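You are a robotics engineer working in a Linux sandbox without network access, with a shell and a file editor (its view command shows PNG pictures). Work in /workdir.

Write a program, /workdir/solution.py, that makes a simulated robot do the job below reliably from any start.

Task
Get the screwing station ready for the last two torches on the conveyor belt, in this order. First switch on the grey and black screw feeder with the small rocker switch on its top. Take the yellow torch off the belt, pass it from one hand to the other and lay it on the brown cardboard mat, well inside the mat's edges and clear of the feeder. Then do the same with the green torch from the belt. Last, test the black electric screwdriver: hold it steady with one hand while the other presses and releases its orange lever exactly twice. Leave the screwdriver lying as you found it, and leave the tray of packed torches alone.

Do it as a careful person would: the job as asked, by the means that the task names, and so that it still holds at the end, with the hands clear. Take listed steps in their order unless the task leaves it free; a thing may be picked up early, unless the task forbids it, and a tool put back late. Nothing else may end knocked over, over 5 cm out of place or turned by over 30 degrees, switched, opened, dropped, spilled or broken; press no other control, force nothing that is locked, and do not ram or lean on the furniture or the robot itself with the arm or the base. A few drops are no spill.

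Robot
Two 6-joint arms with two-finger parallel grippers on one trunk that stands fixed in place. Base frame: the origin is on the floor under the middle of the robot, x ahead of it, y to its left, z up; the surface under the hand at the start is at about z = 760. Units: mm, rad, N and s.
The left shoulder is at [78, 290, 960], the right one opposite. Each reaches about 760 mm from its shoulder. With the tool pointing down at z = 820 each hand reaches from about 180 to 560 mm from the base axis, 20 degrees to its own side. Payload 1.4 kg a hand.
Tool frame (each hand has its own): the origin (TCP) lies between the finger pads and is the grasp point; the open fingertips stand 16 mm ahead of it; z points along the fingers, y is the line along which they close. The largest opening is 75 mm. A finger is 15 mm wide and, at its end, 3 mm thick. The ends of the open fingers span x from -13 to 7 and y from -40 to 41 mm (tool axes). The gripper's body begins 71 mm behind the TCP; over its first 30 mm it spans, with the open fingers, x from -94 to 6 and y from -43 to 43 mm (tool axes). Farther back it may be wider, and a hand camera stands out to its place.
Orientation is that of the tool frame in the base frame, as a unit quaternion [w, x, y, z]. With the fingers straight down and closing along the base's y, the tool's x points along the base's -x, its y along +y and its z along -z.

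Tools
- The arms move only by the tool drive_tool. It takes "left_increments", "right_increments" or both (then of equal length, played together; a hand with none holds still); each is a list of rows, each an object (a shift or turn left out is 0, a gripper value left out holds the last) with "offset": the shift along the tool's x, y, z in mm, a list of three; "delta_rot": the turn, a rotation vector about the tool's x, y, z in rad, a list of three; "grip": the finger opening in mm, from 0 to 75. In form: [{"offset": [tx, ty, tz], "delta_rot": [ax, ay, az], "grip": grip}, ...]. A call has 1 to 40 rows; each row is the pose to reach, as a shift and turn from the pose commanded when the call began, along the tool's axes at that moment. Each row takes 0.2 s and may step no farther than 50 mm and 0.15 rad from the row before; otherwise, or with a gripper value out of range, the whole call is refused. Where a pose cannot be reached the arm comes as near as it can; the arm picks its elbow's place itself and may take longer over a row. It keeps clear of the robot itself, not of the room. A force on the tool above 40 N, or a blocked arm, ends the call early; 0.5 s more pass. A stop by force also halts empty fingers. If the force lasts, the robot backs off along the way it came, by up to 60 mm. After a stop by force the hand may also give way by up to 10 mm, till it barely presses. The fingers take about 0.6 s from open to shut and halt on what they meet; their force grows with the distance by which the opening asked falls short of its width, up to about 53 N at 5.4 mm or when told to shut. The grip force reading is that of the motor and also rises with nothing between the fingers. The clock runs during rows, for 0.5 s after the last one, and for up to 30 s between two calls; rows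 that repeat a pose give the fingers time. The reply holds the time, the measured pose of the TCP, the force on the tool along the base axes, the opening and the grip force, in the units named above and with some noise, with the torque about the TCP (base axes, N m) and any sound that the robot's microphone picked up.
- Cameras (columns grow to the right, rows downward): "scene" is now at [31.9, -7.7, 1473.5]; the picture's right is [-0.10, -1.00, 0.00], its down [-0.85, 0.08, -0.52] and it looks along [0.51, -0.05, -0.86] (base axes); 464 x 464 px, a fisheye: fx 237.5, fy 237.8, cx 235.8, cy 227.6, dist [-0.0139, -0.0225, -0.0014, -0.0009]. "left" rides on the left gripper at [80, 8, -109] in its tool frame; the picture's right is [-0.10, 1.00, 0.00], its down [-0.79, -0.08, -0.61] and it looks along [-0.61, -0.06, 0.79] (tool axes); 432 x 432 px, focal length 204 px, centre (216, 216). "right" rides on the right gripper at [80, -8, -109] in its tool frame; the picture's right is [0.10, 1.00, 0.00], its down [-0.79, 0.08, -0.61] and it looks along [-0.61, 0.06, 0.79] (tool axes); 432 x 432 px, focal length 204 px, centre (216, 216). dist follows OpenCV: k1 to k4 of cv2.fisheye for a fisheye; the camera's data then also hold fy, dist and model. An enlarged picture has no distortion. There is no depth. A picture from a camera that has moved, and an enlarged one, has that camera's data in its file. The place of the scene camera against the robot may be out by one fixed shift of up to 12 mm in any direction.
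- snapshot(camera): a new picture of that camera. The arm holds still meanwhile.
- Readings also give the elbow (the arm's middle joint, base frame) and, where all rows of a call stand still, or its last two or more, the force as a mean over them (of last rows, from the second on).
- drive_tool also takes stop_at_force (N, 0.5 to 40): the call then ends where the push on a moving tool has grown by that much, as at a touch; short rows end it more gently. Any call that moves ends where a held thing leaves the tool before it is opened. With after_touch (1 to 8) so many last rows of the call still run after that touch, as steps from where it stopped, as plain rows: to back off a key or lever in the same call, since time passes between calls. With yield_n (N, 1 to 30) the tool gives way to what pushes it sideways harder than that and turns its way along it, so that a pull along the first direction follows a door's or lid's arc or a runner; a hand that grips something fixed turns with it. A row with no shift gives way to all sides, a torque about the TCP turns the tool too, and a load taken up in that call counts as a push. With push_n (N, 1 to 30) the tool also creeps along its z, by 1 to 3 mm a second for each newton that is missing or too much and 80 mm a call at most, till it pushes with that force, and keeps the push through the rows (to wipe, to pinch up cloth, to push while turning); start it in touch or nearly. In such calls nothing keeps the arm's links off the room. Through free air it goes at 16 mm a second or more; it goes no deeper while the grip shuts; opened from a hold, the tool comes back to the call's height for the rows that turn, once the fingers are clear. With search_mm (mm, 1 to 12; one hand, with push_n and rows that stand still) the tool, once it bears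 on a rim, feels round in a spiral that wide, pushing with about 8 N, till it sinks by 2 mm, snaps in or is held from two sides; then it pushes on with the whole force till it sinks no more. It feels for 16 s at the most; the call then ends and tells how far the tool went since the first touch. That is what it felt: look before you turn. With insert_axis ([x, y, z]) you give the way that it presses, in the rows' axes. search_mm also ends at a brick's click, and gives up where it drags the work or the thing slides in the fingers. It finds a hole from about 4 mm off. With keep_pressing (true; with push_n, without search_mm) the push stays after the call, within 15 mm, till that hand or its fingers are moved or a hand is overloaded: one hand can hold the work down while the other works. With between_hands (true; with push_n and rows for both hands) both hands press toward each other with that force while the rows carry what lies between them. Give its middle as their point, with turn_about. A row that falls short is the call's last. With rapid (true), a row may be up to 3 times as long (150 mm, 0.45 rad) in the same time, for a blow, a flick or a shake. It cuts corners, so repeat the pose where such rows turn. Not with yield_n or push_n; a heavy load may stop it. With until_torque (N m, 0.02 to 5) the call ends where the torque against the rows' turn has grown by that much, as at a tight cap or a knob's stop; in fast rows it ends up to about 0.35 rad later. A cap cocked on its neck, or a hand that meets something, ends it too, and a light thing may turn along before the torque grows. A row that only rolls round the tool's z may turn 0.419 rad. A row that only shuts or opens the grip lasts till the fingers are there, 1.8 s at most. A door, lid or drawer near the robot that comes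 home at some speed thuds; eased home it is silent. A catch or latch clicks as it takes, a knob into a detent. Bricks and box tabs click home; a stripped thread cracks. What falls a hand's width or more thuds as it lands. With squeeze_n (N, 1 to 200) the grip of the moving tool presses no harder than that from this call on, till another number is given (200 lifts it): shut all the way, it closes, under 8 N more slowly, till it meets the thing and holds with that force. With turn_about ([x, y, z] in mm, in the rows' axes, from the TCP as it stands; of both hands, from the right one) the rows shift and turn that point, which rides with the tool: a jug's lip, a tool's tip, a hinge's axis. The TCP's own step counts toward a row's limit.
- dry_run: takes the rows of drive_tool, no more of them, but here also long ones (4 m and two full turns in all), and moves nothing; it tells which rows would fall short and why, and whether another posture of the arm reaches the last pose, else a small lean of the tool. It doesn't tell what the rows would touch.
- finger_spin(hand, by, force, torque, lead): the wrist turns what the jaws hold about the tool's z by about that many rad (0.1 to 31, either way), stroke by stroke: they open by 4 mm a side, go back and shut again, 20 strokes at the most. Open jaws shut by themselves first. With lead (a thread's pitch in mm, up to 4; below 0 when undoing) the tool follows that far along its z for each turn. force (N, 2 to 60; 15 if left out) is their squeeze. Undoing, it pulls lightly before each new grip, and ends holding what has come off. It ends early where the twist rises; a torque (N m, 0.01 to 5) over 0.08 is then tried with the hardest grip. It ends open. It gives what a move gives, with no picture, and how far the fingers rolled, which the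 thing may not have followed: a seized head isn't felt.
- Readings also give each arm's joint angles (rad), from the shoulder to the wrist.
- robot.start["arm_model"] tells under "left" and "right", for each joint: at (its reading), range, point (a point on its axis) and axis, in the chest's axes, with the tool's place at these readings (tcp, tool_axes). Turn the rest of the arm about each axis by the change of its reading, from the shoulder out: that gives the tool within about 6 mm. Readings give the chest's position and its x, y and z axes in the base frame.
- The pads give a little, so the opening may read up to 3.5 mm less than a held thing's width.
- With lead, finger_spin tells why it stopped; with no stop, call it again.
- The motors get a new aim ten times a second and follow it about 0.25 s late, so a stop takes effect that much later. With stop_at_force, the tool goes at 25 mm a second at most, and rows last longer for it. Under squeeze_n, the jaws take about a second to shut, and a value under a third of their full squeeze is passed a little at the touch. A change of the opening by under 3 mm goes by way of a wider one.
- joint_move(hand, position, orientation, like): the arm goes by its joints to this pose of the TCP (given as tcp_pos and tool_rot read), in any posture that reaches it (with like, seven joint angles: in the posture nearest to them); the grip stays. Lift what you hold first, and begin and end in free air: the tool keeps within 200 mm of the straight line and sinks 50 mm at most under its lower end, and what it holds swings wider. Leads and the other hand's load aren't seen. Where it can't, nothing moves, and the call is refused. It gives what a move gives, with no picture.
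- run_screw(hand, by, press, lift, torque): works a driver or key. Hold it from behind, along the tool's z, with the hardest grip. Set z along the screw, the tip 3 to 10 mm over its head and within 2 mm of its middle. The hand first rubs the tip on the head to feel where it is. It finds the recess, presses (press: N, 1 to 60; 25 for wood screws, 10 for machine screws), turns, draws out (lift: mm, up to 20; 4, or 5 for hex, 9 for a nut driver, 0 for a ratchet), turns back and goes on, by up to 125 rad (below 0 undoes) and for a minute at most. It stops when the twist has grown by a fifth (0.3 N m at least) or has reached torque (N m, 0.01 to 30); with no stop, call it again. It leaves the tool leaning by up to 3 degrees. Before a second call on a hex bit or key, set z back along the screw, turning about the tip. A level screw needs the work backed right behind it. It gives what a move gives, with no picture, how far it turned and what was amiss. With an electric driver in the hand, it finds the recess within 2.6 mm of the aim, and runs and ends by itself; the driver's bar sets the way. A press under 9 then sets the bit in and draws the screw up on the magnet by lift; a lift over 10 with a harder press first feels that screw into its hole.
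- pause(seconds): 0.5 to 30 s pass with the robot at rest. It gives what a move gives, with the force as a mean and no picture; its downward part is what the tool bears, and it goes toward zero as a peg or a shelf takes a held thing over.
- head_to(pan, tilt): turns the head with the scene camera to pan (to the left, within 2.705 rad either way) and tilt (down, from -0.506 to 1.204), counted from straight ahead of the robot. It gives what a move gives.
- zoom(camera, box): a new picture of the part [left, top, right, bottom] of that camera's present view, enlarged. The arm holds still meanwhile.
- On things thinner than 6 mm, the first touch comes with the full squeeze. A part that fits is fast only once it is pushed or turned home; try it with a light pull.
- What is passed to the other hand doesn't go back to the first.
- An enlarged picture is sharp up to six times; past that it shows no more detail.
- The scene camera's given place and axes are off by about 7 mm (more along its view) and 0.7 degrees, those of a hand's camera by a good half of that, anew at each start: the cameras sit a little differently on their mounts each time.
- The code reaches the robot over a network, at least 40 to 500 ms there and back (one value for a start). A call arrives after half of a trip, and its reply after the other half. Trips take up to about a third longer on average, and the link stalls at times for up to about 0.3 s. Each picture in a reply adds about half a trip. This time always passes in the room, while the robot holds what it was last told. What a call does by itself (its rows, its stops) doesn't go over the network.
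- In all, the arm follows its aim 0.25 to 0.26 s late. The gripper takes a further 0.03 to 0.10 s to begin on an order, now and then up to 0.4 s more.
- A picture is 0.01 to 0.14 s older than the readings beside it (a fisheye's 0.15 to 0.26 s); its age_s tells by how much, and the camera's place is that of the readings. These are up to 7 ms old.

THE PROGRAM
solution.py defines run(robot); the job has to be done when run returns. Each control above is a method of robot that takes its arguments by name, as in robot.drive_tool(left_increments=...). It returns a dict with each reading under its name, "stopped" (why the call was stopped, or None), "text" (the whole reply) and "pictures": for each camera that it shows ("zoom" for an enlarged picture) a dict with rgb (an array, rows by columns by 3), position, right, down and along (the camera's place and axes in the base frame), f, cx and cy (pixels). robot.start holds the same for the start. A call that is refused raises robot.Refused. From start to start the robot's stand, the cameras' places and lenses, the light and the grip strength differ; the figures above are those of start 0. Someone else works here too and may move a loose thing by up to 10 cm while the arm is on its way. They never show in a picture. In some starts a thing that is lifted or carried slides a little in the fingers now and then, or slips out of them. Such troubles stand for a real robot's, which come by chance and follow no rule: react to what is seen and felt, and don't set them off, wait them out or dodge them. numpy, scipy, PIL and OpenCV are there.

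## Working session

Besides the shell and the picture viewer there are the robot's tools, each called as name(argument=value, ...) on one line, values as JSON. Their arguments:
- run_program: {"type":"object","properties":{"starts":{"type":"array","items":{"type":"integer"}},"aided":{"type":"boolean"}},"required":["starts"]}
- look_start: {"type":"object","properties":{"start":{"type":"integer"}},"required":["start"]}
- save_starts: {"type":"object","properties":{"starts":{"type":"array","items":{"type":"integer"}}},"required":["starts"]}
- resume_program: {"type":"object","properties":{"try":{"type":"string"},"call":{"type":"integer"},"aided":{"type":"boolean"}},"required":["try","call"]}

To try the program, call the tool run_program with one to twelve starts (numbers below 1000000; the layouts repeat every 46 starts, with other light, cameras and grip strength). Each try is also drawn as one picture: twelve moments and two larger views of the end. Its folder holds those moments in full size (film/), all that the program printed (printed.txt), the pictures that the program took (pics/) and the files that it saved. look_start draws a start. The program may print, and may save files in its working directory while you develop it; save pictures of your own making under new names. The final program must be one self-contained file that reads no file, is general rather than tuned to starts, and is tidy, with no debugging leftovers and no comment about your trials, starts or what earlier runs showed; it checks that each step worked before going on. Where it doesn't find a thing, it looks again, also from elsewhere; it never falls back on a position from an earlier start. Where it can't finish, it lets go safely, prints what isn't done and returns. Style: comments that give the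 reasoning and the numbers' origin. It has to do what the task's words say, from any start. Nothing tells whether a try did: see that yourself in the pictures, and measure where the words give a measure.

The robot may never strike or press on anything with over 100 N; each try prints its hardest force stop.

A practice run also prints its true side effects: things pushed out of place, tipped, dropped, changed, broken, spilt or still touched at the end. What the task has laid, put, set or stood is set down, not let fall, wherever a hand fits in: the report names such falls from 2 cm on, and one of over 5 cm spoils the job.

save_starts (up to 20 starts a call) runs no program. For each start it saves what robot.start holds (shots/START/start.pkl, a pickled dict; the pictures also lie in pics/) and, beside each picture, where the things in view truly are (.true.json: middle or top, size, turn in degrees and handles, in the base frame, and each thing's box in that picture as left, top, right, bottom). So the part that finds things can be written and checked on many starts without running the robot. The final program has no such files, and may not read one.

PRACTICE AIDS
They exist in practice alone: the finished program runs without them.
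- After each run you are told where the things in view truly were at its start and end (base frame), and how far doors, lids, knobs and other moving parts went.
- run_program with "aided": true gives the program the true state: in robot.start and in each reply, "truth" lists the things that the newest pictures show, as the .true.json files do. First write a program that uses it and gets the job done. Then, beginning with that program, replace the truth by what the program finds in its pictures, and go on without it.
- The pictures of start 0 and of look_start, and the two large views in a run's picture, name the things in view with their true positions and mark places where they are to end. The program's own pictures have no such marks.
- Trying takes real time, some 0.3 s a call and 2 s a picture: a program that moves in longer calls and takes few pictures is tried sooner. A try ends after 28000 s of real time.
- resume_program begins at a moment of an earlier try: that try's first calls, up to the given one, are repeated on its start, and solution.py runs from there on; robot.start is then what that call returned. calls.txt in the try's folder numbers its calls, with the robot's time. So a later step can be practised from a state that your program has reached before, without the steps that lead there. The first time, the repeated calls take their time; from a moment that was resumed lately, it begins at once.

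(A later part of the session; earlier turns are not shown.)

```bash
cd /workdir && cat src/p4_arms.py
```

```text
# ------------------------------------------------------------------ arms

FINGERTIP = shift(5.5, 0, 15.5)  # the edge of the shut fingers that a tilted hand presses with


class Arm:
    """One arm: its moves, its camera, its reach and the room that it takes up.

    pose is where the tool is read to be and aim where it has been told to be; the soft
    joints leave up to a centimetre between them. Both include offset, which makes them
    agree with the scene camera, so that all planning can use that camera's positions.
    """

    def __init__(self, robot, name):
        self.robot, self.name = robot, name
        self.side = 1 if name == "left" else -1
        self.offset = np.zeros(3)
        self.read(robot.start)
        self.aim = self.first_pose = self.pose
        self.first_view = Picture(robot.start["pictures"][name])
        self.mount = np.zeros(3)  # how far the camera sits from its stated place, tool axes
        self.load = None  # the torch in the fingers
        self.hold = None  # its pose in the tool's frame

        model, joints = robot.start["arm_model"][name], [0, 1, 3, 4, 5, 6]  # the third is fixed
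        chest = np.array(robot.start["chest position"])
        points, axes = np.array(model["point"])[joints] + chest, np.array(model["axis"])[joints]
        tool = shift(*(model["tcp"] + chest))
        tool[:3, :3] = np.transpose(model["tool_axes"])
        wrist = points[5] + axes[5] * ((points[4] - points[5]) @ axes[5])
        self.wrist = apply(inv(tool), wrist)
        self.shoulder = np.r_[points[0, :2], points[1, 2]]
        self.links = np.linalg.norm(np.diff([self.shoulder, *points[1:4], wrist], axis=0), axis=1)
        senses = np.sign([axes[0, 2], 1, 1, 1, axes[4] @ np.cross(axes[1], tool[:3, 2]),
                          axes[5] @ tool[:3, 2]])
        travel = (np.transpose(model["range"]) - model["at"])[:, joints]
        self.limits = np.sort(self.posture(tool)[0] + senses * travel, axis=0)

    def posture(self, pose):
        """Joint angles for a pose, the reach left over, and the elbow and forearm's end."""
        offset, upper, lower, last = self.links
        wrist = apply(pose, self.wrist) - self.shoulder - self.offset
        out, up, z = unit(wrist * (1, 1, 0)), np.array([0, 0, 1]), pose[:3, 2]
        side = np.array([-out[1], out[0], 0])
        dip = np.arctan2(-z[2], z @ out)
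        x, y = wrist @ out - offset - last * np.cos(dip), wrist[2] + last * np.sin(dip)
        bend = np.arccos(np.clip((x * x + y * y - upper ** 2 - lower ** 2) / (2 * upper * lower), -1, 1))
        lift = np.arctan2(-y, x) - np.arctan2(lower * np.sin(bend), upper + lower * np.cos(bend))
        angles = [np.arctan2(out[1], out[0]), lift, bend, dip - lift - bend,
                  -np.arcsin(np.clip(z @ side, -1, 1)), np.arctan2(*side @ pose[:3, :2])]
        base = self.shoulder + self.offset + offset * out
        elbow = base + upper * (np.cos(lift) * out - np.sin(lift) * up)
        return np.array(angles), upper + lower - np.hypot(x, y), elbow, base + x * out + y * up

    def slack(self, pose):
        """The reserve in mm at a pose; a degree to a joint's limit counts as 3 mm."""
        angles, spare, _, _ = self.posture(pose)
        return min(spare, 3 * np.degrees(np.min([angles - self.limits[0], self.limits[1] - angles])))

    def balls(self, pose, opening):
        """Spheres (x, y, z, radius) that fill hand and forearm, after the task's figures."""
        finger = np.array([(1, 2, 11, 5), (-2, 3, -4, 8), (-6, 4, -22, 11), (-28, 3, -32, 10),
                           (-8, 9, -50, 14), (-36, 7, -52, 14), (-62, 3, -56, 12)], float)
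        finger[:, 1] += opening / 2
        body = [(x, y, -76, 17) for x, y in lattice((-78, -12), (-28, 0, 28))]
        body += [(-44, 0, -100, 40), (-44, 0, -135, 35), (*self.wrist, 40)]
        camera = [(86, 8 * self.side, -117, 18), (55, 0, -122, 14), (22, 0, -120, 16)]
        balls = np.vstack([finger, finger * (1, -1, 1, 1), body, camera])
        if self.load:
            balls = np.vstack([balls, Torch.balls(self.hold)])
        forearm = np.linspace(*self.posture(pose)[2:], 6)
        return np.vstack([np.c_[apply(pose, balls[:, :3]), balls[:, 3]], np.c_[forearm, [40] * 6]])

    def read(self, reply):
        w, *xyz = reply[self.name + "_tool_rot"]
        self.pose = shift(*(reply[self.name + "_tcp_pos"] + self.offset))
        self.pose[:3, :3] = Rotation.from_quat([*xyz, w]).as_matrix()
        self.opening = reply[self.name + "_opening"]
        self.force = np.array(reply[self.name + "_wrist_force"])
        self.clicked = any("click" in line for line in reply["text"].splitlines()
                           if line.startswith("heard"))

    def agree(self, seen, known):
        """Renew offset from one thing's pose by this hand and by the scene camera."""
        change = shift(*(known - seen)[:2, 3])
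        self.offset = self.offset + change[:3, 3]
        self.pose, self.aim = change @ self.pose, change @ self.aim
        return change @ seen

    def drive(self, path, grip=None, **options):
        """Play a path of up to 40 poses, one to a row."""
        steps = [inv(self.aim) @ pose for pose in path]
        rows = [{"offset": step[:3, 3].tolist(), "delta_rot": rotvec(step).tolist()} for step in steps]
        if grip is not None:
            rows[0]["grip"] = grip
        try:
            reply = self.robot.drive_tool(**{self.name + "_increments": rows}, **options)
        except self.robot.Refused as refusal:
            raise Trouble(f"a move was refused: {refusal}") from refusal
        self.read(reply)
        if reply["stopped"] or "out of reach" in reply["text"]:
            self.aim = min(path_through([self.aim, *path], 4, 1),
                           key=lambda pose: np.dot(gap(pose, self.pose), (1, 3)))
            if gap(self.aim, self.pose)[0] > 20:
                self.aim = self.pose
            raise Trouble(reply["stopped"] or f"the {self.name} hand could not reach")
        self.aim = path[-1]

    def move(self, *stops, speed=10, grip=None):
        """Go through poses in straight lines, speed mm to a row, and come to rest."""
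        path = path_through([self.aim, *stops], speed, 2 + speed / 6) + [stops[-1]]
        for first in range(0, len(path), 40):
            self.drive(path[first:first + 40], grip if first == 0 else None)

    def settle(self, goal, tolerance):
        """Go to a pose, aiming past it by as much as the joints lag, but never hard."""
        for _ in range(4):
            lag = np.clip((self.aim - self.pose)[:3, 3], -22, 22)
            self.move(shift(*lag) @ goal)
            if gap(self.pose, goal)[0] < tolerance:
                break

    def grip(self, opening, squeeze=200):
        self.drive([self.aim], opening, squeeze_n=squeeze)
        self.drive([self.aim] * 2)

    def look(self, points, margin):
        """An enlarged picture of these points from the hand's camera."""
        as_at_first = self.first_pose @ shift(*-self.mount) @ inv(self.pose)
        box = self.first_view.box_round(apply(as_at_first, points), margin)
        pic = Picture(self.robot.zoom(camera=self.name, box=box)["pictures"]["zoom"],
                      self.offset + self.pose[:3, :3] @ self.mount)
        finger = np.vstack([lattice((-4, 6), (0, 3.4), (16,)), lattice((-94, 6), (0, 22), (-56,))])
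        pic.fingers = [Hull(pic, self.pose, (finger + (0, self.opening / 2, 0)) * (1, side, 1))
                       for side in (-1, 1)]
        return pic

    def calibrate(self):
        """Place the camera by its view of the open fingertips, dark against the room.

        Its stated place is off by several mm, which is more than the rocker is wide.
        """
        tips = lattice((6,), (-39.2, 39.2), (16,))
        pic = self.look(apply(self.pose, tips), 18)
        grey = pic.rgb.mean(2)
        backdrop = np.median(pic.colour_at(apply(self.pose, lattice((0,), range(-20, 21), (16,)))[None]))
        fingers = [cells for cells in patches(grey < 0.6 * backdrop, 2000) if cells[-1].any()]
        if not fingers:
            return False
        rays = pic.rays(np.argwhere(np.any(fingers, 0))[:, ::-1]) @ self.pose[:3, :3]
        rays /= rays[:, 2:]
        eye = apply(inv(self.pose), pic.eye)
        across = []
        for tip in tips:
            near = rays[abs(rays[:, 1] - (tip - eye)[1] / (tip - eye)[2]) < 0.15]
            if len(near) < 500:
                return False
            end = near[:, 0].max()
            ray = unit((end, near[near[:, 0] > end - 0.012, 1].mean(), 1))
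            across.append(np.eye(3) - np.outer(ray, ray))
        # The camera is where the two sight lines, drawn back from the tips, come closest.
        place = np.linalg.solve(sum(across), sum(a @ tip for a, tip in zip(across, tips)))
        if np.linalg.norm(place - eye) > 18 or np.linalg.norm(across[0] @ (place - tips[0])) > 1.2:
            return False
        self.mount = place - eye
        return True

    def see(self, thing, guess, doubt):
        """A thing's pose by the hand's camera, from a guess that is good to doubt mm."""
        pic = self.look(apply(guess, thing.EXTENT), doubt + 6)
        pose, found = fit(pic, thing, guess, (doubt / 2,) * 3 + thing.SWAY, doubt)
        if found < 0.6 or not thing.looks_right(pic, pose) or gap(pose, guess)[0] > 1.5 * doubt + 5:
            raise Trouble(f"the {thing.name} is not where it was seen")
        return pose

    def close_in(self, thing, seen, stance, heights, tolerance):
        """Go down to stance(seen, height) in stages, looking at the thing after each.

        The hand's true tilt is some degrees off, so only a short last leg comes out right.
        """
        for height in heights:
            self.settle(stance(seen, height), tolerance + height / 8)
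            seen = self.see(thing, seen, 14)
        for _ in range(3):
            if gap(self.pose, stance(seen, heights[-1]))[0] < 2 * tolerance:
                return seen
            self.settle(stance(seen, heights[-1]), tolerance)
            seen = self.see(thing, seen, 8)
        if gap(self.pose, stance(seen, heights[-1]))[0] > 3.5 * tolerance:
            raise Trouble(f"the {self.name} hand does not get to the {thing.name}")
        return seen

    def check_hold(self):
        """See how the torch sits now. The flat fingers only let it slide and pitch."""
        if not 30 < self.opening < 50:
            raise Trouble(f"the {self.name} hand does not hold the {self.load.name}")
        pic = self.look(apply(self.pose @ self.hold, Torch.EXTENT), 25)
        options = []
        for pitch in (0, -10, 10, -22, 22):
            pose, found = fit(pic, self.load, self.pose @ turn("y", pitch) @ self.hold,
                              (8, 1, 5, 2, 6, 1.5))
            options.append((found, inv(self.pose) @ pose))
            if found > 0.85:
                break
        self.hold = best_of([*options, (0.5, self.hold)], 0)

    def lower(self):
        """Sink until the load rests: the hand then stops following its aim."""
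        heights = [self.pose[2, 3]]
        self.move(shift(z=-18) @ self.aim, speed=5)
        for count in range(1, 22):
            self.move(shift(z=-4) @ self.aim, speed=2)
            heights.append(self.pose[2, 3])
            under_way = heights[0] - heights[-1] > 15 or count > 6  # not just sticking joints
            if count > 3 and under_way and heights[-4] - heights[-1] < 4:
                return
        raise Trouble("nothing bears the torch")

    def press(self, contact, way):
        """Push along way through the pose contact until it clicks, then draw back.

        Steps of 2 mm add about 3 N each. The lever needs 8 N and the screwdriver slides
        at 20 N, so the push is given up in between.
        """
        start, rest, clicked = self.pose, self.force, False
        for _ in range(22):
            aside = (contact - self.pose)[:3, 3]
            aside -= way * (aside @ way)
            self.move(shift(*(2 * way + np.clip(0.5 * aside, -1, 1))) @ self.aim, speed=1.5)
            if clicked:  # one step past the click makes sure of it
                break
            clicked = self.clicked
            if (rest - self.force) @ way > 16 or (self.pose - contact)[:3, 3] @ way > 14:
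                break
        deepest = self.pose
        self.settle(shift(*-6 * way) @ start, 4)
        return clicked, deepest
```

```bash
cd /workdir && head -c 29000 src/p5_job.py
```

```text
# ------------------------------------------------------------------ the job

GAPE = 62  # opening round a torch (41 mm) or the screwdriver (37 mm)

# Grips on a torch: place along it, heading of the fingers, pitch. For the pass the hands
# lean apart in a V, one at either end of the flat-sided body; upright, their bodies clash.
AT_TAIL, AT_NECK = (-62, 0, 44), (18, 180, 41)
OTHER_END = {AT_TAIL: AT_NECK, AT_NECK: AT_TAIL}
AT_MIDDLE = [(0, yaw, pitch) for pitch in (35, 20, 5) for yaw in (180, 0)]


def torch_stance(grip):
    along, yaw, pitch = grip
    return lambda torch, height: (torch @ shift(along, 0, 2) @ turn("z", yaw)
                                  @ shift(-0.4 * height, 0, height) @ tilted(pitch))


def holding_stance(screwdriver, height):
    """Astride the body just ahead of the lever, coming from the bit so the ring is in view."""
    return (screwdriver @ turn("x", roll_to_top(screwdriver)) @ shift(68 + 0.8 * height, 0, 3 + height)
            @ turn("z", 180) @ tilted(40))


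def lever_stance(lean, yaw, pitch):
    """The fingertip over the lever's middle; lean 1 is square to it, 0 is from above."""
    return lambda screwdriver, height: (
        screwdriver @ shift(-0.3 * max(height - 10, 0), 0, 24.5 + height)
        @ turn("x", (1 - lean) * roll_to_top(screwdriver)) @ turn("z", yaw) @ tilted(pitch)
        @ inv(FINGERTIP))


def rocker_stance(feeder, pitch):
    """The fingertip over the mark, 2 mm outward, so that its 7 mm stay clear of the pivot."""
    return lambda mark, height: (shift(*mark[:3, 3]) @ turn("z", heading(feeder[:3, 0]))
                                 @ shift(-0.5 * max(height - 10, 0), -2, height)
                                 @ tilted(pitch) @ inv(FINGERTIP))


class Station:
    """The bench as last seen, and the steps of the job."""

    LOOKOUTS = ((0.0, 0.95, 0), (0.25, 0.85, 90), (-0.25, 1.05, 160))  # pan, tilt, hands wider
    BENCH = Box(shift(), (0, 1000), (-1000, 1000), 2)
    TRUNK = Box(shift(), (-200, 160), (-400, 400), 140)

    def __init__(self, robot):
        self.robot = robot
        self.arms = [Arm(robot, "left"), Arm(robot, "right")]
        self.torches = [Torch("yellow"), Torch("green")]
        self.feeder, self.screwdriver = Feeder(), Screwdriver()
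        self.mat = self.tray = self.scene = self.lookout = self.rocker_off = None
        self.presses = 0

    # ---- looking

    def survey(self, *needed):
        """Find things with the scene camera, from other lookouts too if one is missing."""
        for lookout in self.LOOKOUTS:
            pan, tilt, wider = lookout
            for arm in self.arms:
                self.park(arm, wider)
            if lookout != self.lookout:
                self.robot.head_to(pan=pan, tilt=tilt)
                self.robot.pause(seconds=0.5)
                self.scene = Picture(self.robot.snapshot(camera="scene")["pictures"]["scene"])
                self.lookout = lookout
            boxes = [self.scene.box_round(lattice((220, 780), ys, (BENCH_Z,)), 0)
                     for ys in ((-110, 500), (-500, 110))]
            found = self.take_in(Overview(*(
                Picture(self.robot.zoom(camera="scene", box=box)["pictures"]["zoom"]) for box in boxes)))
            missing = [thing.name for thing in needed if thing not in found]
            if not missing:
                return
        raise Trouble("cannot find the " + " and the ".join(missing))

    def take_in(self, view):
        """Note where things are in an overview; gives those that were found."""
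        if self.mat is None or self.tray is None:
            self.mat, self.tray = view.find_mat(), view.find_tray()
        if self.mat is None or self.tray is None:
            return []
        found = []
        for thing, pose in ((self.feeder, view.find_feeder()), (self.screwdriver, view.find_screwdriver())):
            if pose is not None:
                thing.pose = pose
                found.append(thing)
        # At first sight a torch is named by its top and must lie off the mat. Later it may
        # have rolled over, so the one that has stayed put claims its patch first.
        claims = []
        for number, patch in enumerate(view.find_torches(self.tray)):
            for torch in self.torches:
                new = torch.pose is None
                seen = view.recognise(torch.colour, patch, (0,) if new else (0, 90, 180, 270))
                if seen and not (new and self.inside_mat(patch[None, :3, 3]) > 0):
                    claims.append((gap(patch, shift() if new else torch.pose)[0], number, torch, seen))
        taken = []
        for _, number, torch, seen in sorted(claims, key=lambda claim: claim[0]):
            if torch not in found and number not in taken:
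                torch.pose, torch.roll = seen.pose, seen.roll
                found.append(torch)
                taken.append(number)
        return found

    # ---- finding room

    def other(self, arm):
        return self.arms[arm is self.arms[0]]

    def obstacles(self, but=None):
        things = [thing for thing in (self.feeder, self.screwdriver, *self.torches)
                  if thing is not but and thing.pose is not None
                  and all(thing is not arm.load for arm in self.arms)]
        return [self.TRUNK, *[self.tray] * bool(self.tray), *(b for t in things for b in t.boxes())]

    def inside_mat(self, points):
        return sample(self.mat, ((points[..., :2] - GRID[0, 0]) / CELL)[..., ::-1]).min()

    def room(self, pose, boxes):
        """How far a torch under this pose would lie from the mat's edges and from boxes."""
        rim = np.vstack([lattice((-84, -40, 0), (-20, 20), (0,)), lattice((45, 84), (-27, 27), (0,))])
        rim = apply(pose, rim) * (1, 1, 0)
        return min(self.inside_mat(rim), *(box.distance(rim).min() for box in boxes))

    def ease(self, arm, poses, boxes, opening, balls=None):
        """The least reserve in mm over some poses: in reach, and to boxes and balls."""
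        least = min(arm.slack(pose) for pose in poses) - 10
        if least < 0:
            return least - 100
        return min(least, clearance(np.vstack([arm.balls(pose, opening) for pose in poses]), boxes, balls))

    def travel(self, arm, goal, grip=None):
        """Go to a pose on the lowest way that keeps 30 mm, or what its ends have, from all."""
        other = self.other(arm)
        scene = self.obstacles(), max(arm.opening, grip or 0), other.balls(other.pose, other.opening)
        wanted = min(30, self.ease(arm, [arm.aim, goal], *scene) - 2)
        options = []
        for lift in (0, 30, 60, 100, 140, 180):
            top = min(arm.aim[2, 3], goal[2, 3]) + lift
            stops = [shift(z=top - end[2, 3]) @ end for end in (arm.aim, goal) if end[2, 3] < top]
            path = path_through([arm.aim, *stops, goal], 20, 6)
            # Near either end the way can be no freer than that end is.
            reserve = min(self.ease(arm, [pose], *scene)
                          - min(30, wanted + 0.1 * min(gap(pose, arm.aim)[0], gap(pose, goal)[0]))
                          for pose in path)
            options.append((reserve, stops))
            if reserve >= 0:
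                break
        stops = best_of(options, -22)
        if stops is None:
            raise Trouble(f"no free way for the {arm.name} hand")
        arm.move(*stops, goal, speed=16 if arm.load else 28, grip=grip)

    def park(self, arm, wider=0, pitch=55):
        """Hold a hand high ahead of its shoulder, outside the scene camera's view of the work."""
        goal = shift(440, arm.side * (370 + wider), BENCH_Z + 260) @ tilted(pitch)
        if max(gap(arm.aim, goal)) > 3:
            self.travel(arm, goal)

    def mat_middle(self):
        """The point of the mat that is farthest from its edges, the feeder and the tray."""
        points = np.insert(GRID, 2, 0, axis=2)
        room = np.min([self.mat, *(box.distance(points) for box in (self.tray, *self.feeder.boxes()))], 0)
        return GRID[room > room.max() - 8].mean(0)

    def plan_grip(self, torch, pose, arms, grips):
        """The first of these arms and grips that has room, else the one with the most."""
        boxes = self.obstacles(torch)
        return best_of([(min(12, self.ease(arm, [torch_stance(grip)(pose, h) for h in (0, 45, 100)],
                                           boxes, GAPE)), (arm, grip))
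                        for grip in grips for arm in arms], 3)

    def plan_pass(self, torch, giver, grip):
        """Where to hold the torch out: with room for both hands, low, and over free mat."""
        boxes, middle = self.obstacles(torch), self.mat_middle()
        stances = torch_stance(grip), torch_stance(OTHER_END[grip])

        def meeting(x, y, height, yaw, pitch, roll):
            return (shift(*(middle + (x, y)), BENCH_Z + height) @ turn("z", giver.side * (yaw - 90))
                    @ turn("y", pitch) @ turn("x", giver.side * roll) @ turn("z", grip[1]))

        def cost(values):
            pose = meeting(*values)
            ease = min(self.ease(arm, [stance(pose, 0), stance(pose, 90)], [*boxes, self.BENCH], GAPE)
                       for arm, stance in zip((giver, self.other(giver)), stances))
            ease = min(ease, clearance(Torch.balls(pose), [*boxes, self.BENCH]))
            return (np.abs(values) @ (0.02, 0.02, 0.15, 0, 0.25, 0.1)
                    - min(ease, 38) - 0.25 * min(self.room(pose, boxes), 30))

        bounds = [(-60, 100), (-100, 100), (70, 190), (-35, 25), (-15, 15), (0, 20)]
        return meeting(*differential_evolution(cost, bounds, maxiter=40, popsize=8, seed=0, polish=False).x)

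    def plan_spot(self, arm):
        """Where to lay the torch: as far from edges and other things as the hand allows."""
        torch, boxes, middle, spots = arm.load, self.obstacles(), self.mat_middle(), {}
        for yaw, along, across in itertools.product(range(0, 360, 15), (-30, -15, 0, 15, 30),
                                                    range(-90, 91, 15)):
            pose = shift(*middle) @ turn("z", yaw) @ shift(along, across) @ Torch.LYING
            room = self.room(pose, boxes)
            if room > 15:
                tool = pose @ inv(arm.hold)
                ease = self.ease(arm, [tool, shift(z=50) @ tool], boxes, GAPE)
                if ease > 8:
                    spots[yaw, along, across] = room + min(ease, 25), pose
        options = list(spots.values())
        if not torch.taker:  # only put down to be taken up again with a grip fit for the pass
            options = [(score + 100 * bool(self.plan_grip(torch, pose, self.arms, OTHER_END)), pose)
                       for (_, along, _), (score, pose) in spots.items() if along == 0]
        elif torch is self.torches[0]:
            # Leave a good spot 90 mm beside it, and room for the hand that fetches the next.
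            waiting = self.torches[1]
            fetcher, grip = self.plan_grip(waiting, waiting.pose, self.arms, OTHER_END) or (arm, AT_TAIL)
            hand = fetcher.balls(torch_stance(grip)(waiting.pose, 0), GAPE)
            options = [(min(score, spots.get((yaw, along, across + step), (0,))[0]) + 0.01 * score
                        + min(clearance(Torch.balls(pose), [], hand), 45), pose)
                       for (yaw, along, across), (score, pose) in spots.items() for step in (-90, 90)]
        spot = best_of(options, -np.inf)
        if spot is None:
            raise Trouble("no room on the mat")
        return spot

    # ---- handling

    def reach_for(self, arm, thing, stance, heights, tolerance, grip):
        """Hover over a thing that the scene camera found, then close in on it by sight."""
        self.travel(arm, stance(thing.pose, heights[0]), grip)
        seen = arm.see(thing, thing.pose, 40)
        if np.linalg.norm((arm.offset + (thing.pose - seen)[:3, 3])[:2]) > 45:
            raise Trouble(f"the {thing.name} has been moved")
        return arm.close_in(thing, arm.agree(seen, thing.pose), stance, heights[1:], tolerance)

    def take_hold(self, arm, torch, seen):
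        """Shut the fingers, which centres and squares the torch between them."""
        hold = inv(arm.pose) @ seen
        arm.grip(0)
        if not 33 < arm.opening < 47:
            raise Trouble(f"the {arm.name} hand missed the {torch.name}")
        across = np.array([0, np.sign(hold[1, 1]), 0])
        hold = twist((0, 0, 0), np.cross(hold[:3, 1], across)) @ hold
        hold[1, 3] = 0
        arm.load, arm.hold = torch, hold

    def draw_back(self, arm):
        """Up, and a little back the way that the fingers lean, as far as the arm reaches."""
        goals = [shift(*-40 * arm.aim[:2, 2], rise) @ arm.aim for rise in (80, 60, 40)]
        arm.move(max(goals, key=lambda goal: min(arm.slack(goal), 10)), speed=12)

    def pick_up(self, torch, arm, grip):
        seen = self.reach_for(arm, torch, torch_stance(grip), (100, 48, 0), 2.5, GAPE)
        self.take_hold(arm, torch, seen)
        arm.move(shift(z=55) @ arm.pose)
        arm.check_hold()

    def pass_over(self, giver, grip, meeting):
        torch, taker, stance = giver.load, self.other(giver), torch_stance(grip)
        self.travel(giver, meeting @ inv(giver.hold))
        giver.check_hold()
        giver.settle(meeting @ inv(giver.hold), 6)
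        self.travel(taker, stance(meeting, 90), 75)
        seen = taker.see(torch, giver.pose @ giver.hold, 45)
        seen = taker.close_in(torch, seen, stance, (48, 0), 2.5)
        self.take_hold(taker, torch, seen)
        giver.load = None
        giver.grip(GAPE)
        taker.grip(0)
        taker.check_hold()
        torch.taker = taker
        self.draw_back(giver)
        self.park(giver)

    def lay_down(self, arm):
        """Lay the held torch on the mat; gives its pose as the hand reckons it."""
        spot = self.plan_spot(arm)
        self.travel(arm, shift(z=50) @ spot @ inv(arm.hold))
        arm.check_hold()
        arm.settle(shift(z=40) @ spot @ inv(arm.hold), 4)
        return self.set_down(arm)

    def set_down(self, arm):
        arm.lower()
        torch, arm.load = arm.load, None
        torch.pose = arm.pose @ arm.hold
        arm.move(shift(z=5) @ arm.aim, speed=3)  # takes the push off, so the hand won't dip
        arm.grip(GAPE)
        self.draw_back(arm)
        return torch.pose

    def let_go(self):
        """After trouble: empty hands draw back first, then a held torch is put down."""
        reply = self.robot.pause(seconds=0.5)
        for arm in self.arms:
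            arm.read(reply)
            if arm.opening < 20:
                arm.load = None
        for arm in sorted(self.arms, key=lambda arm: (bool(arm.load), arm.opening)):
            if arm.load and not self.other(arm).load:
                self.lay_down(arm)
            elif arm.pose[2, 3] < BENCH_Z + 180:
                arm.load = None
                if 5 < arm.opening < GAPE - 5:
                    arm.grip(GAPE)
                self.draw_back(arm)
            self.park(arm)

    # ---- the steps

    def get_ready(self):
        for arm in self.arms:
            for wider, pitch in ((0, 55), (60, 65), (120, 48)):
                self.park(arm, wider, pitch)
                if arm.calibrate():
                    break

    def switch_on(self):
        """The marked end of the rocker stands 12 degrees up when off and as far down when on."""
        feeder = self.feeder
        stances = [rocker_stance(feeder.pose, pitch) for pitch in (15, 20, 25, 30, 35, 40)]
        choice = best_of([(min(30, *(arm.slack(stance(feeder.pose, h)) for h in (0, 60))), (arm, stance))
                          for arm in self.arms[::-1] for stance in stances], 8)
        if choice is None:
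            raise Trouble("the switch is out of reach")
        arm, stance = choice
        mark = self.reach_for(arm, feeder, stance, (60, 25, 9), 1.2, 0)
        if self.rocker_off is None:
            self.rocker_off = roll_to_top(mark)
        clicked, _ = arm.press(stance(mark, 0), np.array([0, 0, -1.0]))
        if not (self.rocker_off - roll_to_top(arm.see(feeder, level(mark), 10)) > 15 or clicked):
            raise Trouble("the rocker has not tipped")
        arm.move(stance(mark, 60))

    def move_torch(self, torch):
        choice = meeting = None
        if not torch.taker:
            choice = self.plan_grip(torch, torch.pose, self.arms, OTHER_END)
            meeting = self.plan_pass(torch, *choice) if choice else None
        if meeting is None:  # passed already and so kept in that hand, or in too tight a place
            choice = self.plan_grip(torch, torch.pose, [torch.taker] if torch.taker else self.arms, AT_MIDDLE)
        if choice is None:
            raise Trouble(f"no hand can get at the {torch.name}")
        arm, grip = choice
        self.pick_up(torch, arm, grip)
        if meeting is not None:
            self.pass_over(arm, OTHER_END[grip], meeting)
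            arm = torch.taker
        laid = self.lay_down(arm)
        self.survey(torch)
        if gap(laid, torch.pose)[0] < 35:
            arm.agree(laid, torch.pose)
        if not torch.taker:
            raise Trouble(f"the {torch.name} has yet to be passed")
        if not self.lies_well(torch):
            raise Trouble(f"the {torch.name} lies too near an edge or the feeder")

    def lies_well(self, torch):
        return self.room(torch.pose, self.feeder.boxes()) > 25

    def plan_test(self):
        """Which hand holds the screwdriver, and the freest stance for the other."""
        pose, boxes, options = self.screwdriver.pose, self.obstacles(self.screwdriver), []
        for holder in self.arms:
            holding = self.ease(holder, [holding_stance(pose, h) for h in (0, 90)], boxes, GAPE)
            balls = holder.balls(holding_stance(pose, 0), 35)
            for lean, yaw, pitch in lattice((0.2, 0.45, 0.7), range(-40, 41, 10), (36, 40, 44)):
                stance = lever_stance(lean, yaw, pitch)
                ease = self.ease(self.other(holder), [stance(pose, h) for h in (0, 60)], boxes, 0, balls)
                if min(ease, holding) > 2:
                    options.append((min(ease, 22) + 3 * lean - 0.03 * abs(yaw) - 0.1 * pitch, (holder, stance)))
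        return best_of(options, -np.inf)

    def test_screwdriver(self):
        """Each press that takes gives one click; the count lasts over all attempts."""
        if self.presses >= 2:
            return
        tool = self.screwdriver
        choice = self.plan_test()
        if choice is None:
            raise Trouble("no room for both hands at the screwdriver")
        holder, stance = choice
        presser = self.other(holder)
        self.reach_for(holder, tool, holding_stance, (90, 42, 0), 1.5, GAPE)
        holder.grip(0, squeeze=35)
        if not 28 < holder.opening < 43:
            raise Trouble("the screwdriver is not in the fingers")
        seen = self.reach_for(presser, tool, stance, (60, 28, 10), 1.2, 0)
        while True:
            if not presser.press(stance(seen, 0), -seen[:3, 2])[0]:
                raise Trouble("the lever did not click")
            self.presses += 1
            if self.presses == 2:
                break
            seen = presser.close_in(tool, seen, stance, (10,), 1.2)
        self.draw_back(presser)
        self.park(presser)
        holder.grip(GAPE)
        self.draw_back(holder)
        self.park(holder)


def run(robot):
    station = Station(robot)
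    yellow, green = station.torches
    steps = [("look round", station.get_ready, ()),
             ("switch on the feeder", station.switch_on, (station.feeder,)),
             ("pass the yellow torch and lay it on the mat", lambda: station.move_torch(yellow), (yellow,)),
             ("pass the green torch and lay it on the mat", lambda: station.move_torch(green), (green,)),
             ("test the screwdriver", station.test_screwdriver, (station.screwdriver,))]
    failures = 0
    while steps and failures < 7:
        name, step, needed = steps[0]
        try:
            if failures:
                station.let_go()
            if needed:
                station.survey(*needed)
            step()
            print("Done:", name)
            steps, failures = steps[1:], 0
        except Trouble as trouble:
            print(f"Trouble ({name}): {trouble}")
            failures += 1
    if steps:
        station.let_go()
        print("Not done:", "; ".join(name for name, _, _ in steps))
```

```bash
cd /workdir && cat dev/rec.py dev/mk.sh dev/common.py dev/t2.py && ls runs/012_start2 runs/012_start2/pics | head -120
```

```text
# ======== development recorder
import pickle as _pk, time as _tm, traceback as _tb
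np.set_printoptions(precision=1,suppress=True,linewidth=200)
_LOG=[]; _FITS=[]; _OUT=[]; _T={'t':0,'truth':[]}
def _f(T): return f"{T[:3,3]}{Rotation.from_matrix(T[:3,:3]).as_euler('ZYX',degrees=True)}"
def _p(*a): _OUT.append(f"{len(_LOG):3d} {_T['t']:5.1f} "+' '.join(map(str,a)))
_print=print
def print(*a): _p('##',*a); (a[0]!='Done:') and _print(*a)
class _Rec:
    def __init__(s,r): s.r=r; s.start=r.start; s.Refused=r.Refused
    def __getattr__(s,n):
        def call(**k):
            r=getattr(s.r,n)(**k); _LOG.append((n,k,{**r,'pictures':{c:{a:b for a,b in d.items() if a!='rgb'} for c,d in (r.get('pictures') or {}).items()}})); _T['t']=r.get('t',_T['t'])
            if r.get('truth') and n in('zoom','snapshot'): _T['truth']=r['truth']
            x=[l for l in r['text'].split('\n') if not l.startswith(('t:','left_','right_','chest','head pan','left joints','right joints','taken'))]
            if x: _p('TEXT',x)
            return r
        return call
_fit=fit
def fit(pic,thing,guess,spread,reach=0):
    pose,q=_fit(pic,thing,guess,spread,reach)
    if pic.fingers:
        _FITS.append(dict(n=len(_LOG),eye=pic.eye,name=thing.name,roll=getattr(thing,'roll',None),guess=guess,pose=pose,q=q,spread=spread,reach=reach,tool=_T['arm'].pose,opening=_T['arm'].opening,arm=_T['arm'].name,offset=_T['arm'].offset))
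        _p('  fit',len(_FITS)-1,_T['arm'].name[0],thing.name[:6],'q %.2f'%q,'like %.2f'%thing.likeness(pic,pose) if isinstance(thing,Torch) else '',_f(shift(*-_T['arm'].offset)@pose),'d',_f(inv(guess)@pose))
    return pose,q
def _wrap(cls,name,pre=None,post=None):
    f=getattr(cls,name)
    def g(s,*a,**k):
        pre and pre(s,*a,**k); n=len(_LOG); t=_tm.process_time(); r=f(s,*a,**k); _T['n']=len(_LOG)-n; _T['cpu']=round(_tm.process_time()-t,1); post and post(s,r,*a,**k); return r
    setattr(cls,name,g)
_wrap(Arm,'look',lambda s,*a:_T.update(arm=s))
_wrap(Arm,'calibrate',None,lambda s,r:_p('calib',s.name,r,s.mount))
_wrap(Arm,'agree',None,lambda s,r,*a:_p('offset',s.name,s.offset))
_wrap(Arm,'settle',None,lambda s,r,g,t:_p('  settle',s.name[0],_T['n'],'err',(s.pose-g)[:3,3],'lag',(s.pose-s.aim)[:3,3],'F',s.force))
_wrap(Arm,'grip',None,lambda s,r,*a,**k:_p('grip',s.name,a,s.opening,s.pose[:3,3]-s.offset,'F',s.force))
def _tr(s): return ' '.join(f"{np.array(r[s.name+'_tcp_pos'])[2]:.1f}/{r[s.name+'_wrist_force'][2]:.0f}" for n,k,r in _LOG[-_T['n']:] if n=='drive_tool')
_wrap(Arm,'lower',None,lambda s,r,*a:_p('lower',_tr(s),'torch',_f(s.pose@s.hold)))
_wrap(Arm,'press',None,lambda s,r,c,w:_p('press',r[0],'deepest',(r[1]-c)[:3,3],_tr(s)))
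_wrap(Station,'take_in',None,lambda s,r,v:_p('survey',_T['cpu'],*[f"{t.name[:6]} {t.pose[:2,3]} {heading(t.pose[:3,0]):.0f} r{-roll_to_top(t.pose@getattr(t,'roll',np.eye(4))):.0f}" for t in r]))
_wrap(Station,'plan_pass',None,lambda s,r,t,g,gr:_p('plan_pass',_T['cpu'],g.name,gr,r is not None and _f(r),'mid',s.mat_middle()))
_wrap(Station,'plan_spot',None,lambda s,r,*a:_p('plan_spot',_T['cpu'],_f(r),'room %.0f'%s.room(r,s.obstacles())))
_run=run
def run(robot):
    try: _run(_Rec(robot))
    except Exception: _p(_tb.format_exc()); _print(_tb.format_exc()[-600:])
    finally:
        if not _T.get('replay'):
            _pk.dump(dict(start=robot.start,log=_LOG,fits=_FITS),open('log.pkl','wb')); open('dbg.txt','w').write('\n'.join(_OUT)+'\n')
#!/bin/sh
cd /workdir; if [ "$1" = final ]; then cat src/p*.py > solution.py; else cat src/p*.py dev/rec.py $2 > solution.py; fi; python3 -m py_compile solution.py && wc -l solution.py; rm -rf __pycache__
import sys,pickle,glob
sys.path.insert(0,'/workdir/dev')
from mont import mont
for f in sorted(glob.glob('/workdir/src/p*.py')): exec(compile(open(f).read(),f,'exec'))
np.set_printoptions(precision=1,suppress=True,linewidth=170)
def rpose(r,h):
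    q=r[h+'_tool_rot']; T=shift(*r[h+'_tcp_pos']); T[:3,:3]=Rotation.from_quat([*q[1:],q[0]]).as_matrix(); return T
def fmt(T): return f"{T[:3,3]} ypr {Rotation.from_matrix(T[:3,:3]).as_euler('ZYX',degrees=True)}"
def draw(pic,pts,W=464,txt='',crop=None):
    k=W/pic.size[0]; im=pic.rgb[...,::-1]; o=np.zeros(2)
    if crop is not None:
        uv=pic.project(np.vstack(pts)); c=(uv.max(0)+uv.min(0))/2; h=min(np.ptp(uv,axis=0).max()/2*crop,pic.size[0]/2); o=c-h; k=W/(2*h)
    im=cv2.warpAffine(im,np.array([[k,0,-o[0]*k],[0,k,-o[1]*k]]),(W,W),flags=cv2.INTER_CUBIC).clip(0,255).astype(np.uint8).copy()
    for P,col in zip(pts,[(255,0,255),(255,255,0),(0,0,255),(255,255,255)]):
        if len(P):
            for u in (pic.project(P)-o)*k: cv2.circle(im,tuple(np.round(u*16).astype(int)),20,col,-1,cv2.LINE_AA,4)
    cv2.putText(im,txt,(5,W-8),0,0.5,(255,255,0)); return im
from common import *
import time
from ik2 import A
class R: Refused=KeyError
for s in range(5):
    R.start=pickle.load(open(f'shots/{s}/start.pkl','rb')); st=Station(R)
    e=pickle.load(open(f'runs/007_start{s}/log.pkl','rb'))[-1]; pic=Picture(e['pic']); st.take_in(Overview(pic,pic)); M=st.mat_middle(); Z=shift(*-M)
    l,r=st.arms; print(s,'mid',M,e['truth']['taped cardboard mat']['top'],'yellow',st.torches[0].pose[:2,3]-M)
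    if s==0:
        for a in st.arms:
            T=shift(400,50,850)@turn('z',-a.side*100)@tilted(45)@turn('x',10); q,sp=A[a.name].solve(T[:3,3],T[:3,:3]); print(q-A[a.name].range[:,0],A[a.name].range[:,1]-q,sp,'\n',a.posture(T)[0]-a.limits[0],a.limits[1]-a.posture(T)[0],a.slack(T))
    print(' switch',[[round(min(a.slack(rocker_stance(st.feeder.pose,p)(st.feeder.pose,h)) for h in(0,60))) for p in(15,20,25,30,35)] for a in st.arms])
    for t in st.torches:
        t0=time.time(); a,g=st.plan_grip(t,t.pose,st.arms,[AT_TAIL,AT_NECK]); B=st.obstacles(t)
        m=st.plan_pass(t,a,g); o=st.other(a); g2=AT_NECK if g==AT_TAIL else AT_TAIL
        print(' ',t.name,a.name,g,'ease %.0f'%st.ease(a,[torch_stance(g)(t.pose,h) for h in(0,45,100)],B,GAPE),'pass',fmt(Z@m),'ease %.0f %.0f room %.0f'%(st.ease(a,[torch_stance(g)(m,h) for h in(0,90)],B,GAPE),st.ease(o,[torch_stance(g2)(m,h) for h in (0,90)],B,GAPE),st.room(m,B)),round(time.time()-t0,1))
        t0=time.time(); o.load=t; o.hold=inv(torch_stance(g2)(np.eye(4),0)); t.taker=o; p=st.plan_spot(o); print('     spot',fmt(Z@p),'room %.0f ease %.0f'%(st.room(p,B),st.ease(o,[p@inv(o.hold)],B,GAPE)),round(time.time()-t0,1)); o.load=None; t.pose=p
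    h,f=st.plan_test(); d=st.screwdriver; print('  test',h.name,[c.cell_contents for c in f.__closure__],st.ease(h,[holding_stance(d.pose,x) for x in(0,90)],st.obstacles(d),GAPE),st.ease(st.other(h),[f(d.pose,x) for x in(0,60)],st.obstacles(d),0,h.balls(holding_stance(d.pose,0),35)))
runs/012_start2:
calls.txt
dbg.txt
film
film.png
log.pkl
pics
printed.txt
solution.py

runs/012_start2/pics:
000_left.json
000_left.png
000_right.json
000_right.png
000_scene.json
000_scene.png
002_zoom.json
002_zoom.png
005_zoom.json
005_zoom.png
008_scene.json
008_scene.png
009_zoom.json
009_zoom.png
010_zoom.json
010_zoom.png
012_zoom.json
012_zoom.png
015_zoom.json
015_zoom.png
017_zoom.json
017_zoom.png
023_zoom.json
023_zoom.png
025_zoom.json
025_zoom.png
033_zoom.json
033_zoom.png
037_zoom.json
037_zoom.png
038_zoom.json
038_zoom.png
041_zoom.json
041_zoom.png
043_zoom.json
043_zoom.png
045_zoom.json
045_zoom.png
050_zoom.json
050_zoom.png
054_zoom.json
054_zoom.png
058_zoom.json
058_zoom.png
060_zoom.json
060_zoom.png
065_zoom.json
065_zoom.png
073_zoom.json
073_zoom.png
079_zoom.json
079_zoom.png
099_zoom.json
099_zoom.png
100_zoom.json
100_zoom.png
102_zoom.json
102_zoom.png
103_zoom.json
103_zoom.png
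106_zoom.json
106_zoom.png
110_zoom.json
110_zoom.png
111_zoom.json
111_zoom.png
114_zoom.json
114_zoom.png
119_zoom.json
119_zoom.png
120_zoom.json
120_zoom.png
123_zoom.json
123_zoom.png
127_zoom.json
127_zoom.png
128_zoom.json
128_zoom.png
131_zoom.json
131_zoom.png
133_zoom.json
133_zoom.png
136_zoom.json
136_zoom.png
141_zoom.json
141_zoom.png
143_zoom.json
143_zoom.png
147_zoom.json
147_zoom.png
149_zoom.json
149_zoom.png
151_zoom.json
151_zoom.png
159_zoom.json
159_zoom.png
164_zoom.json
164_zoom.png
180_zoom.json
180_zoom.png
181_zoom.json
181_zoom.png
182_zoom.json
182_zoom.png
183_zoom.json
183_zoom.png
185_zoom.json
185_zoom.png
187_zoom.json
```

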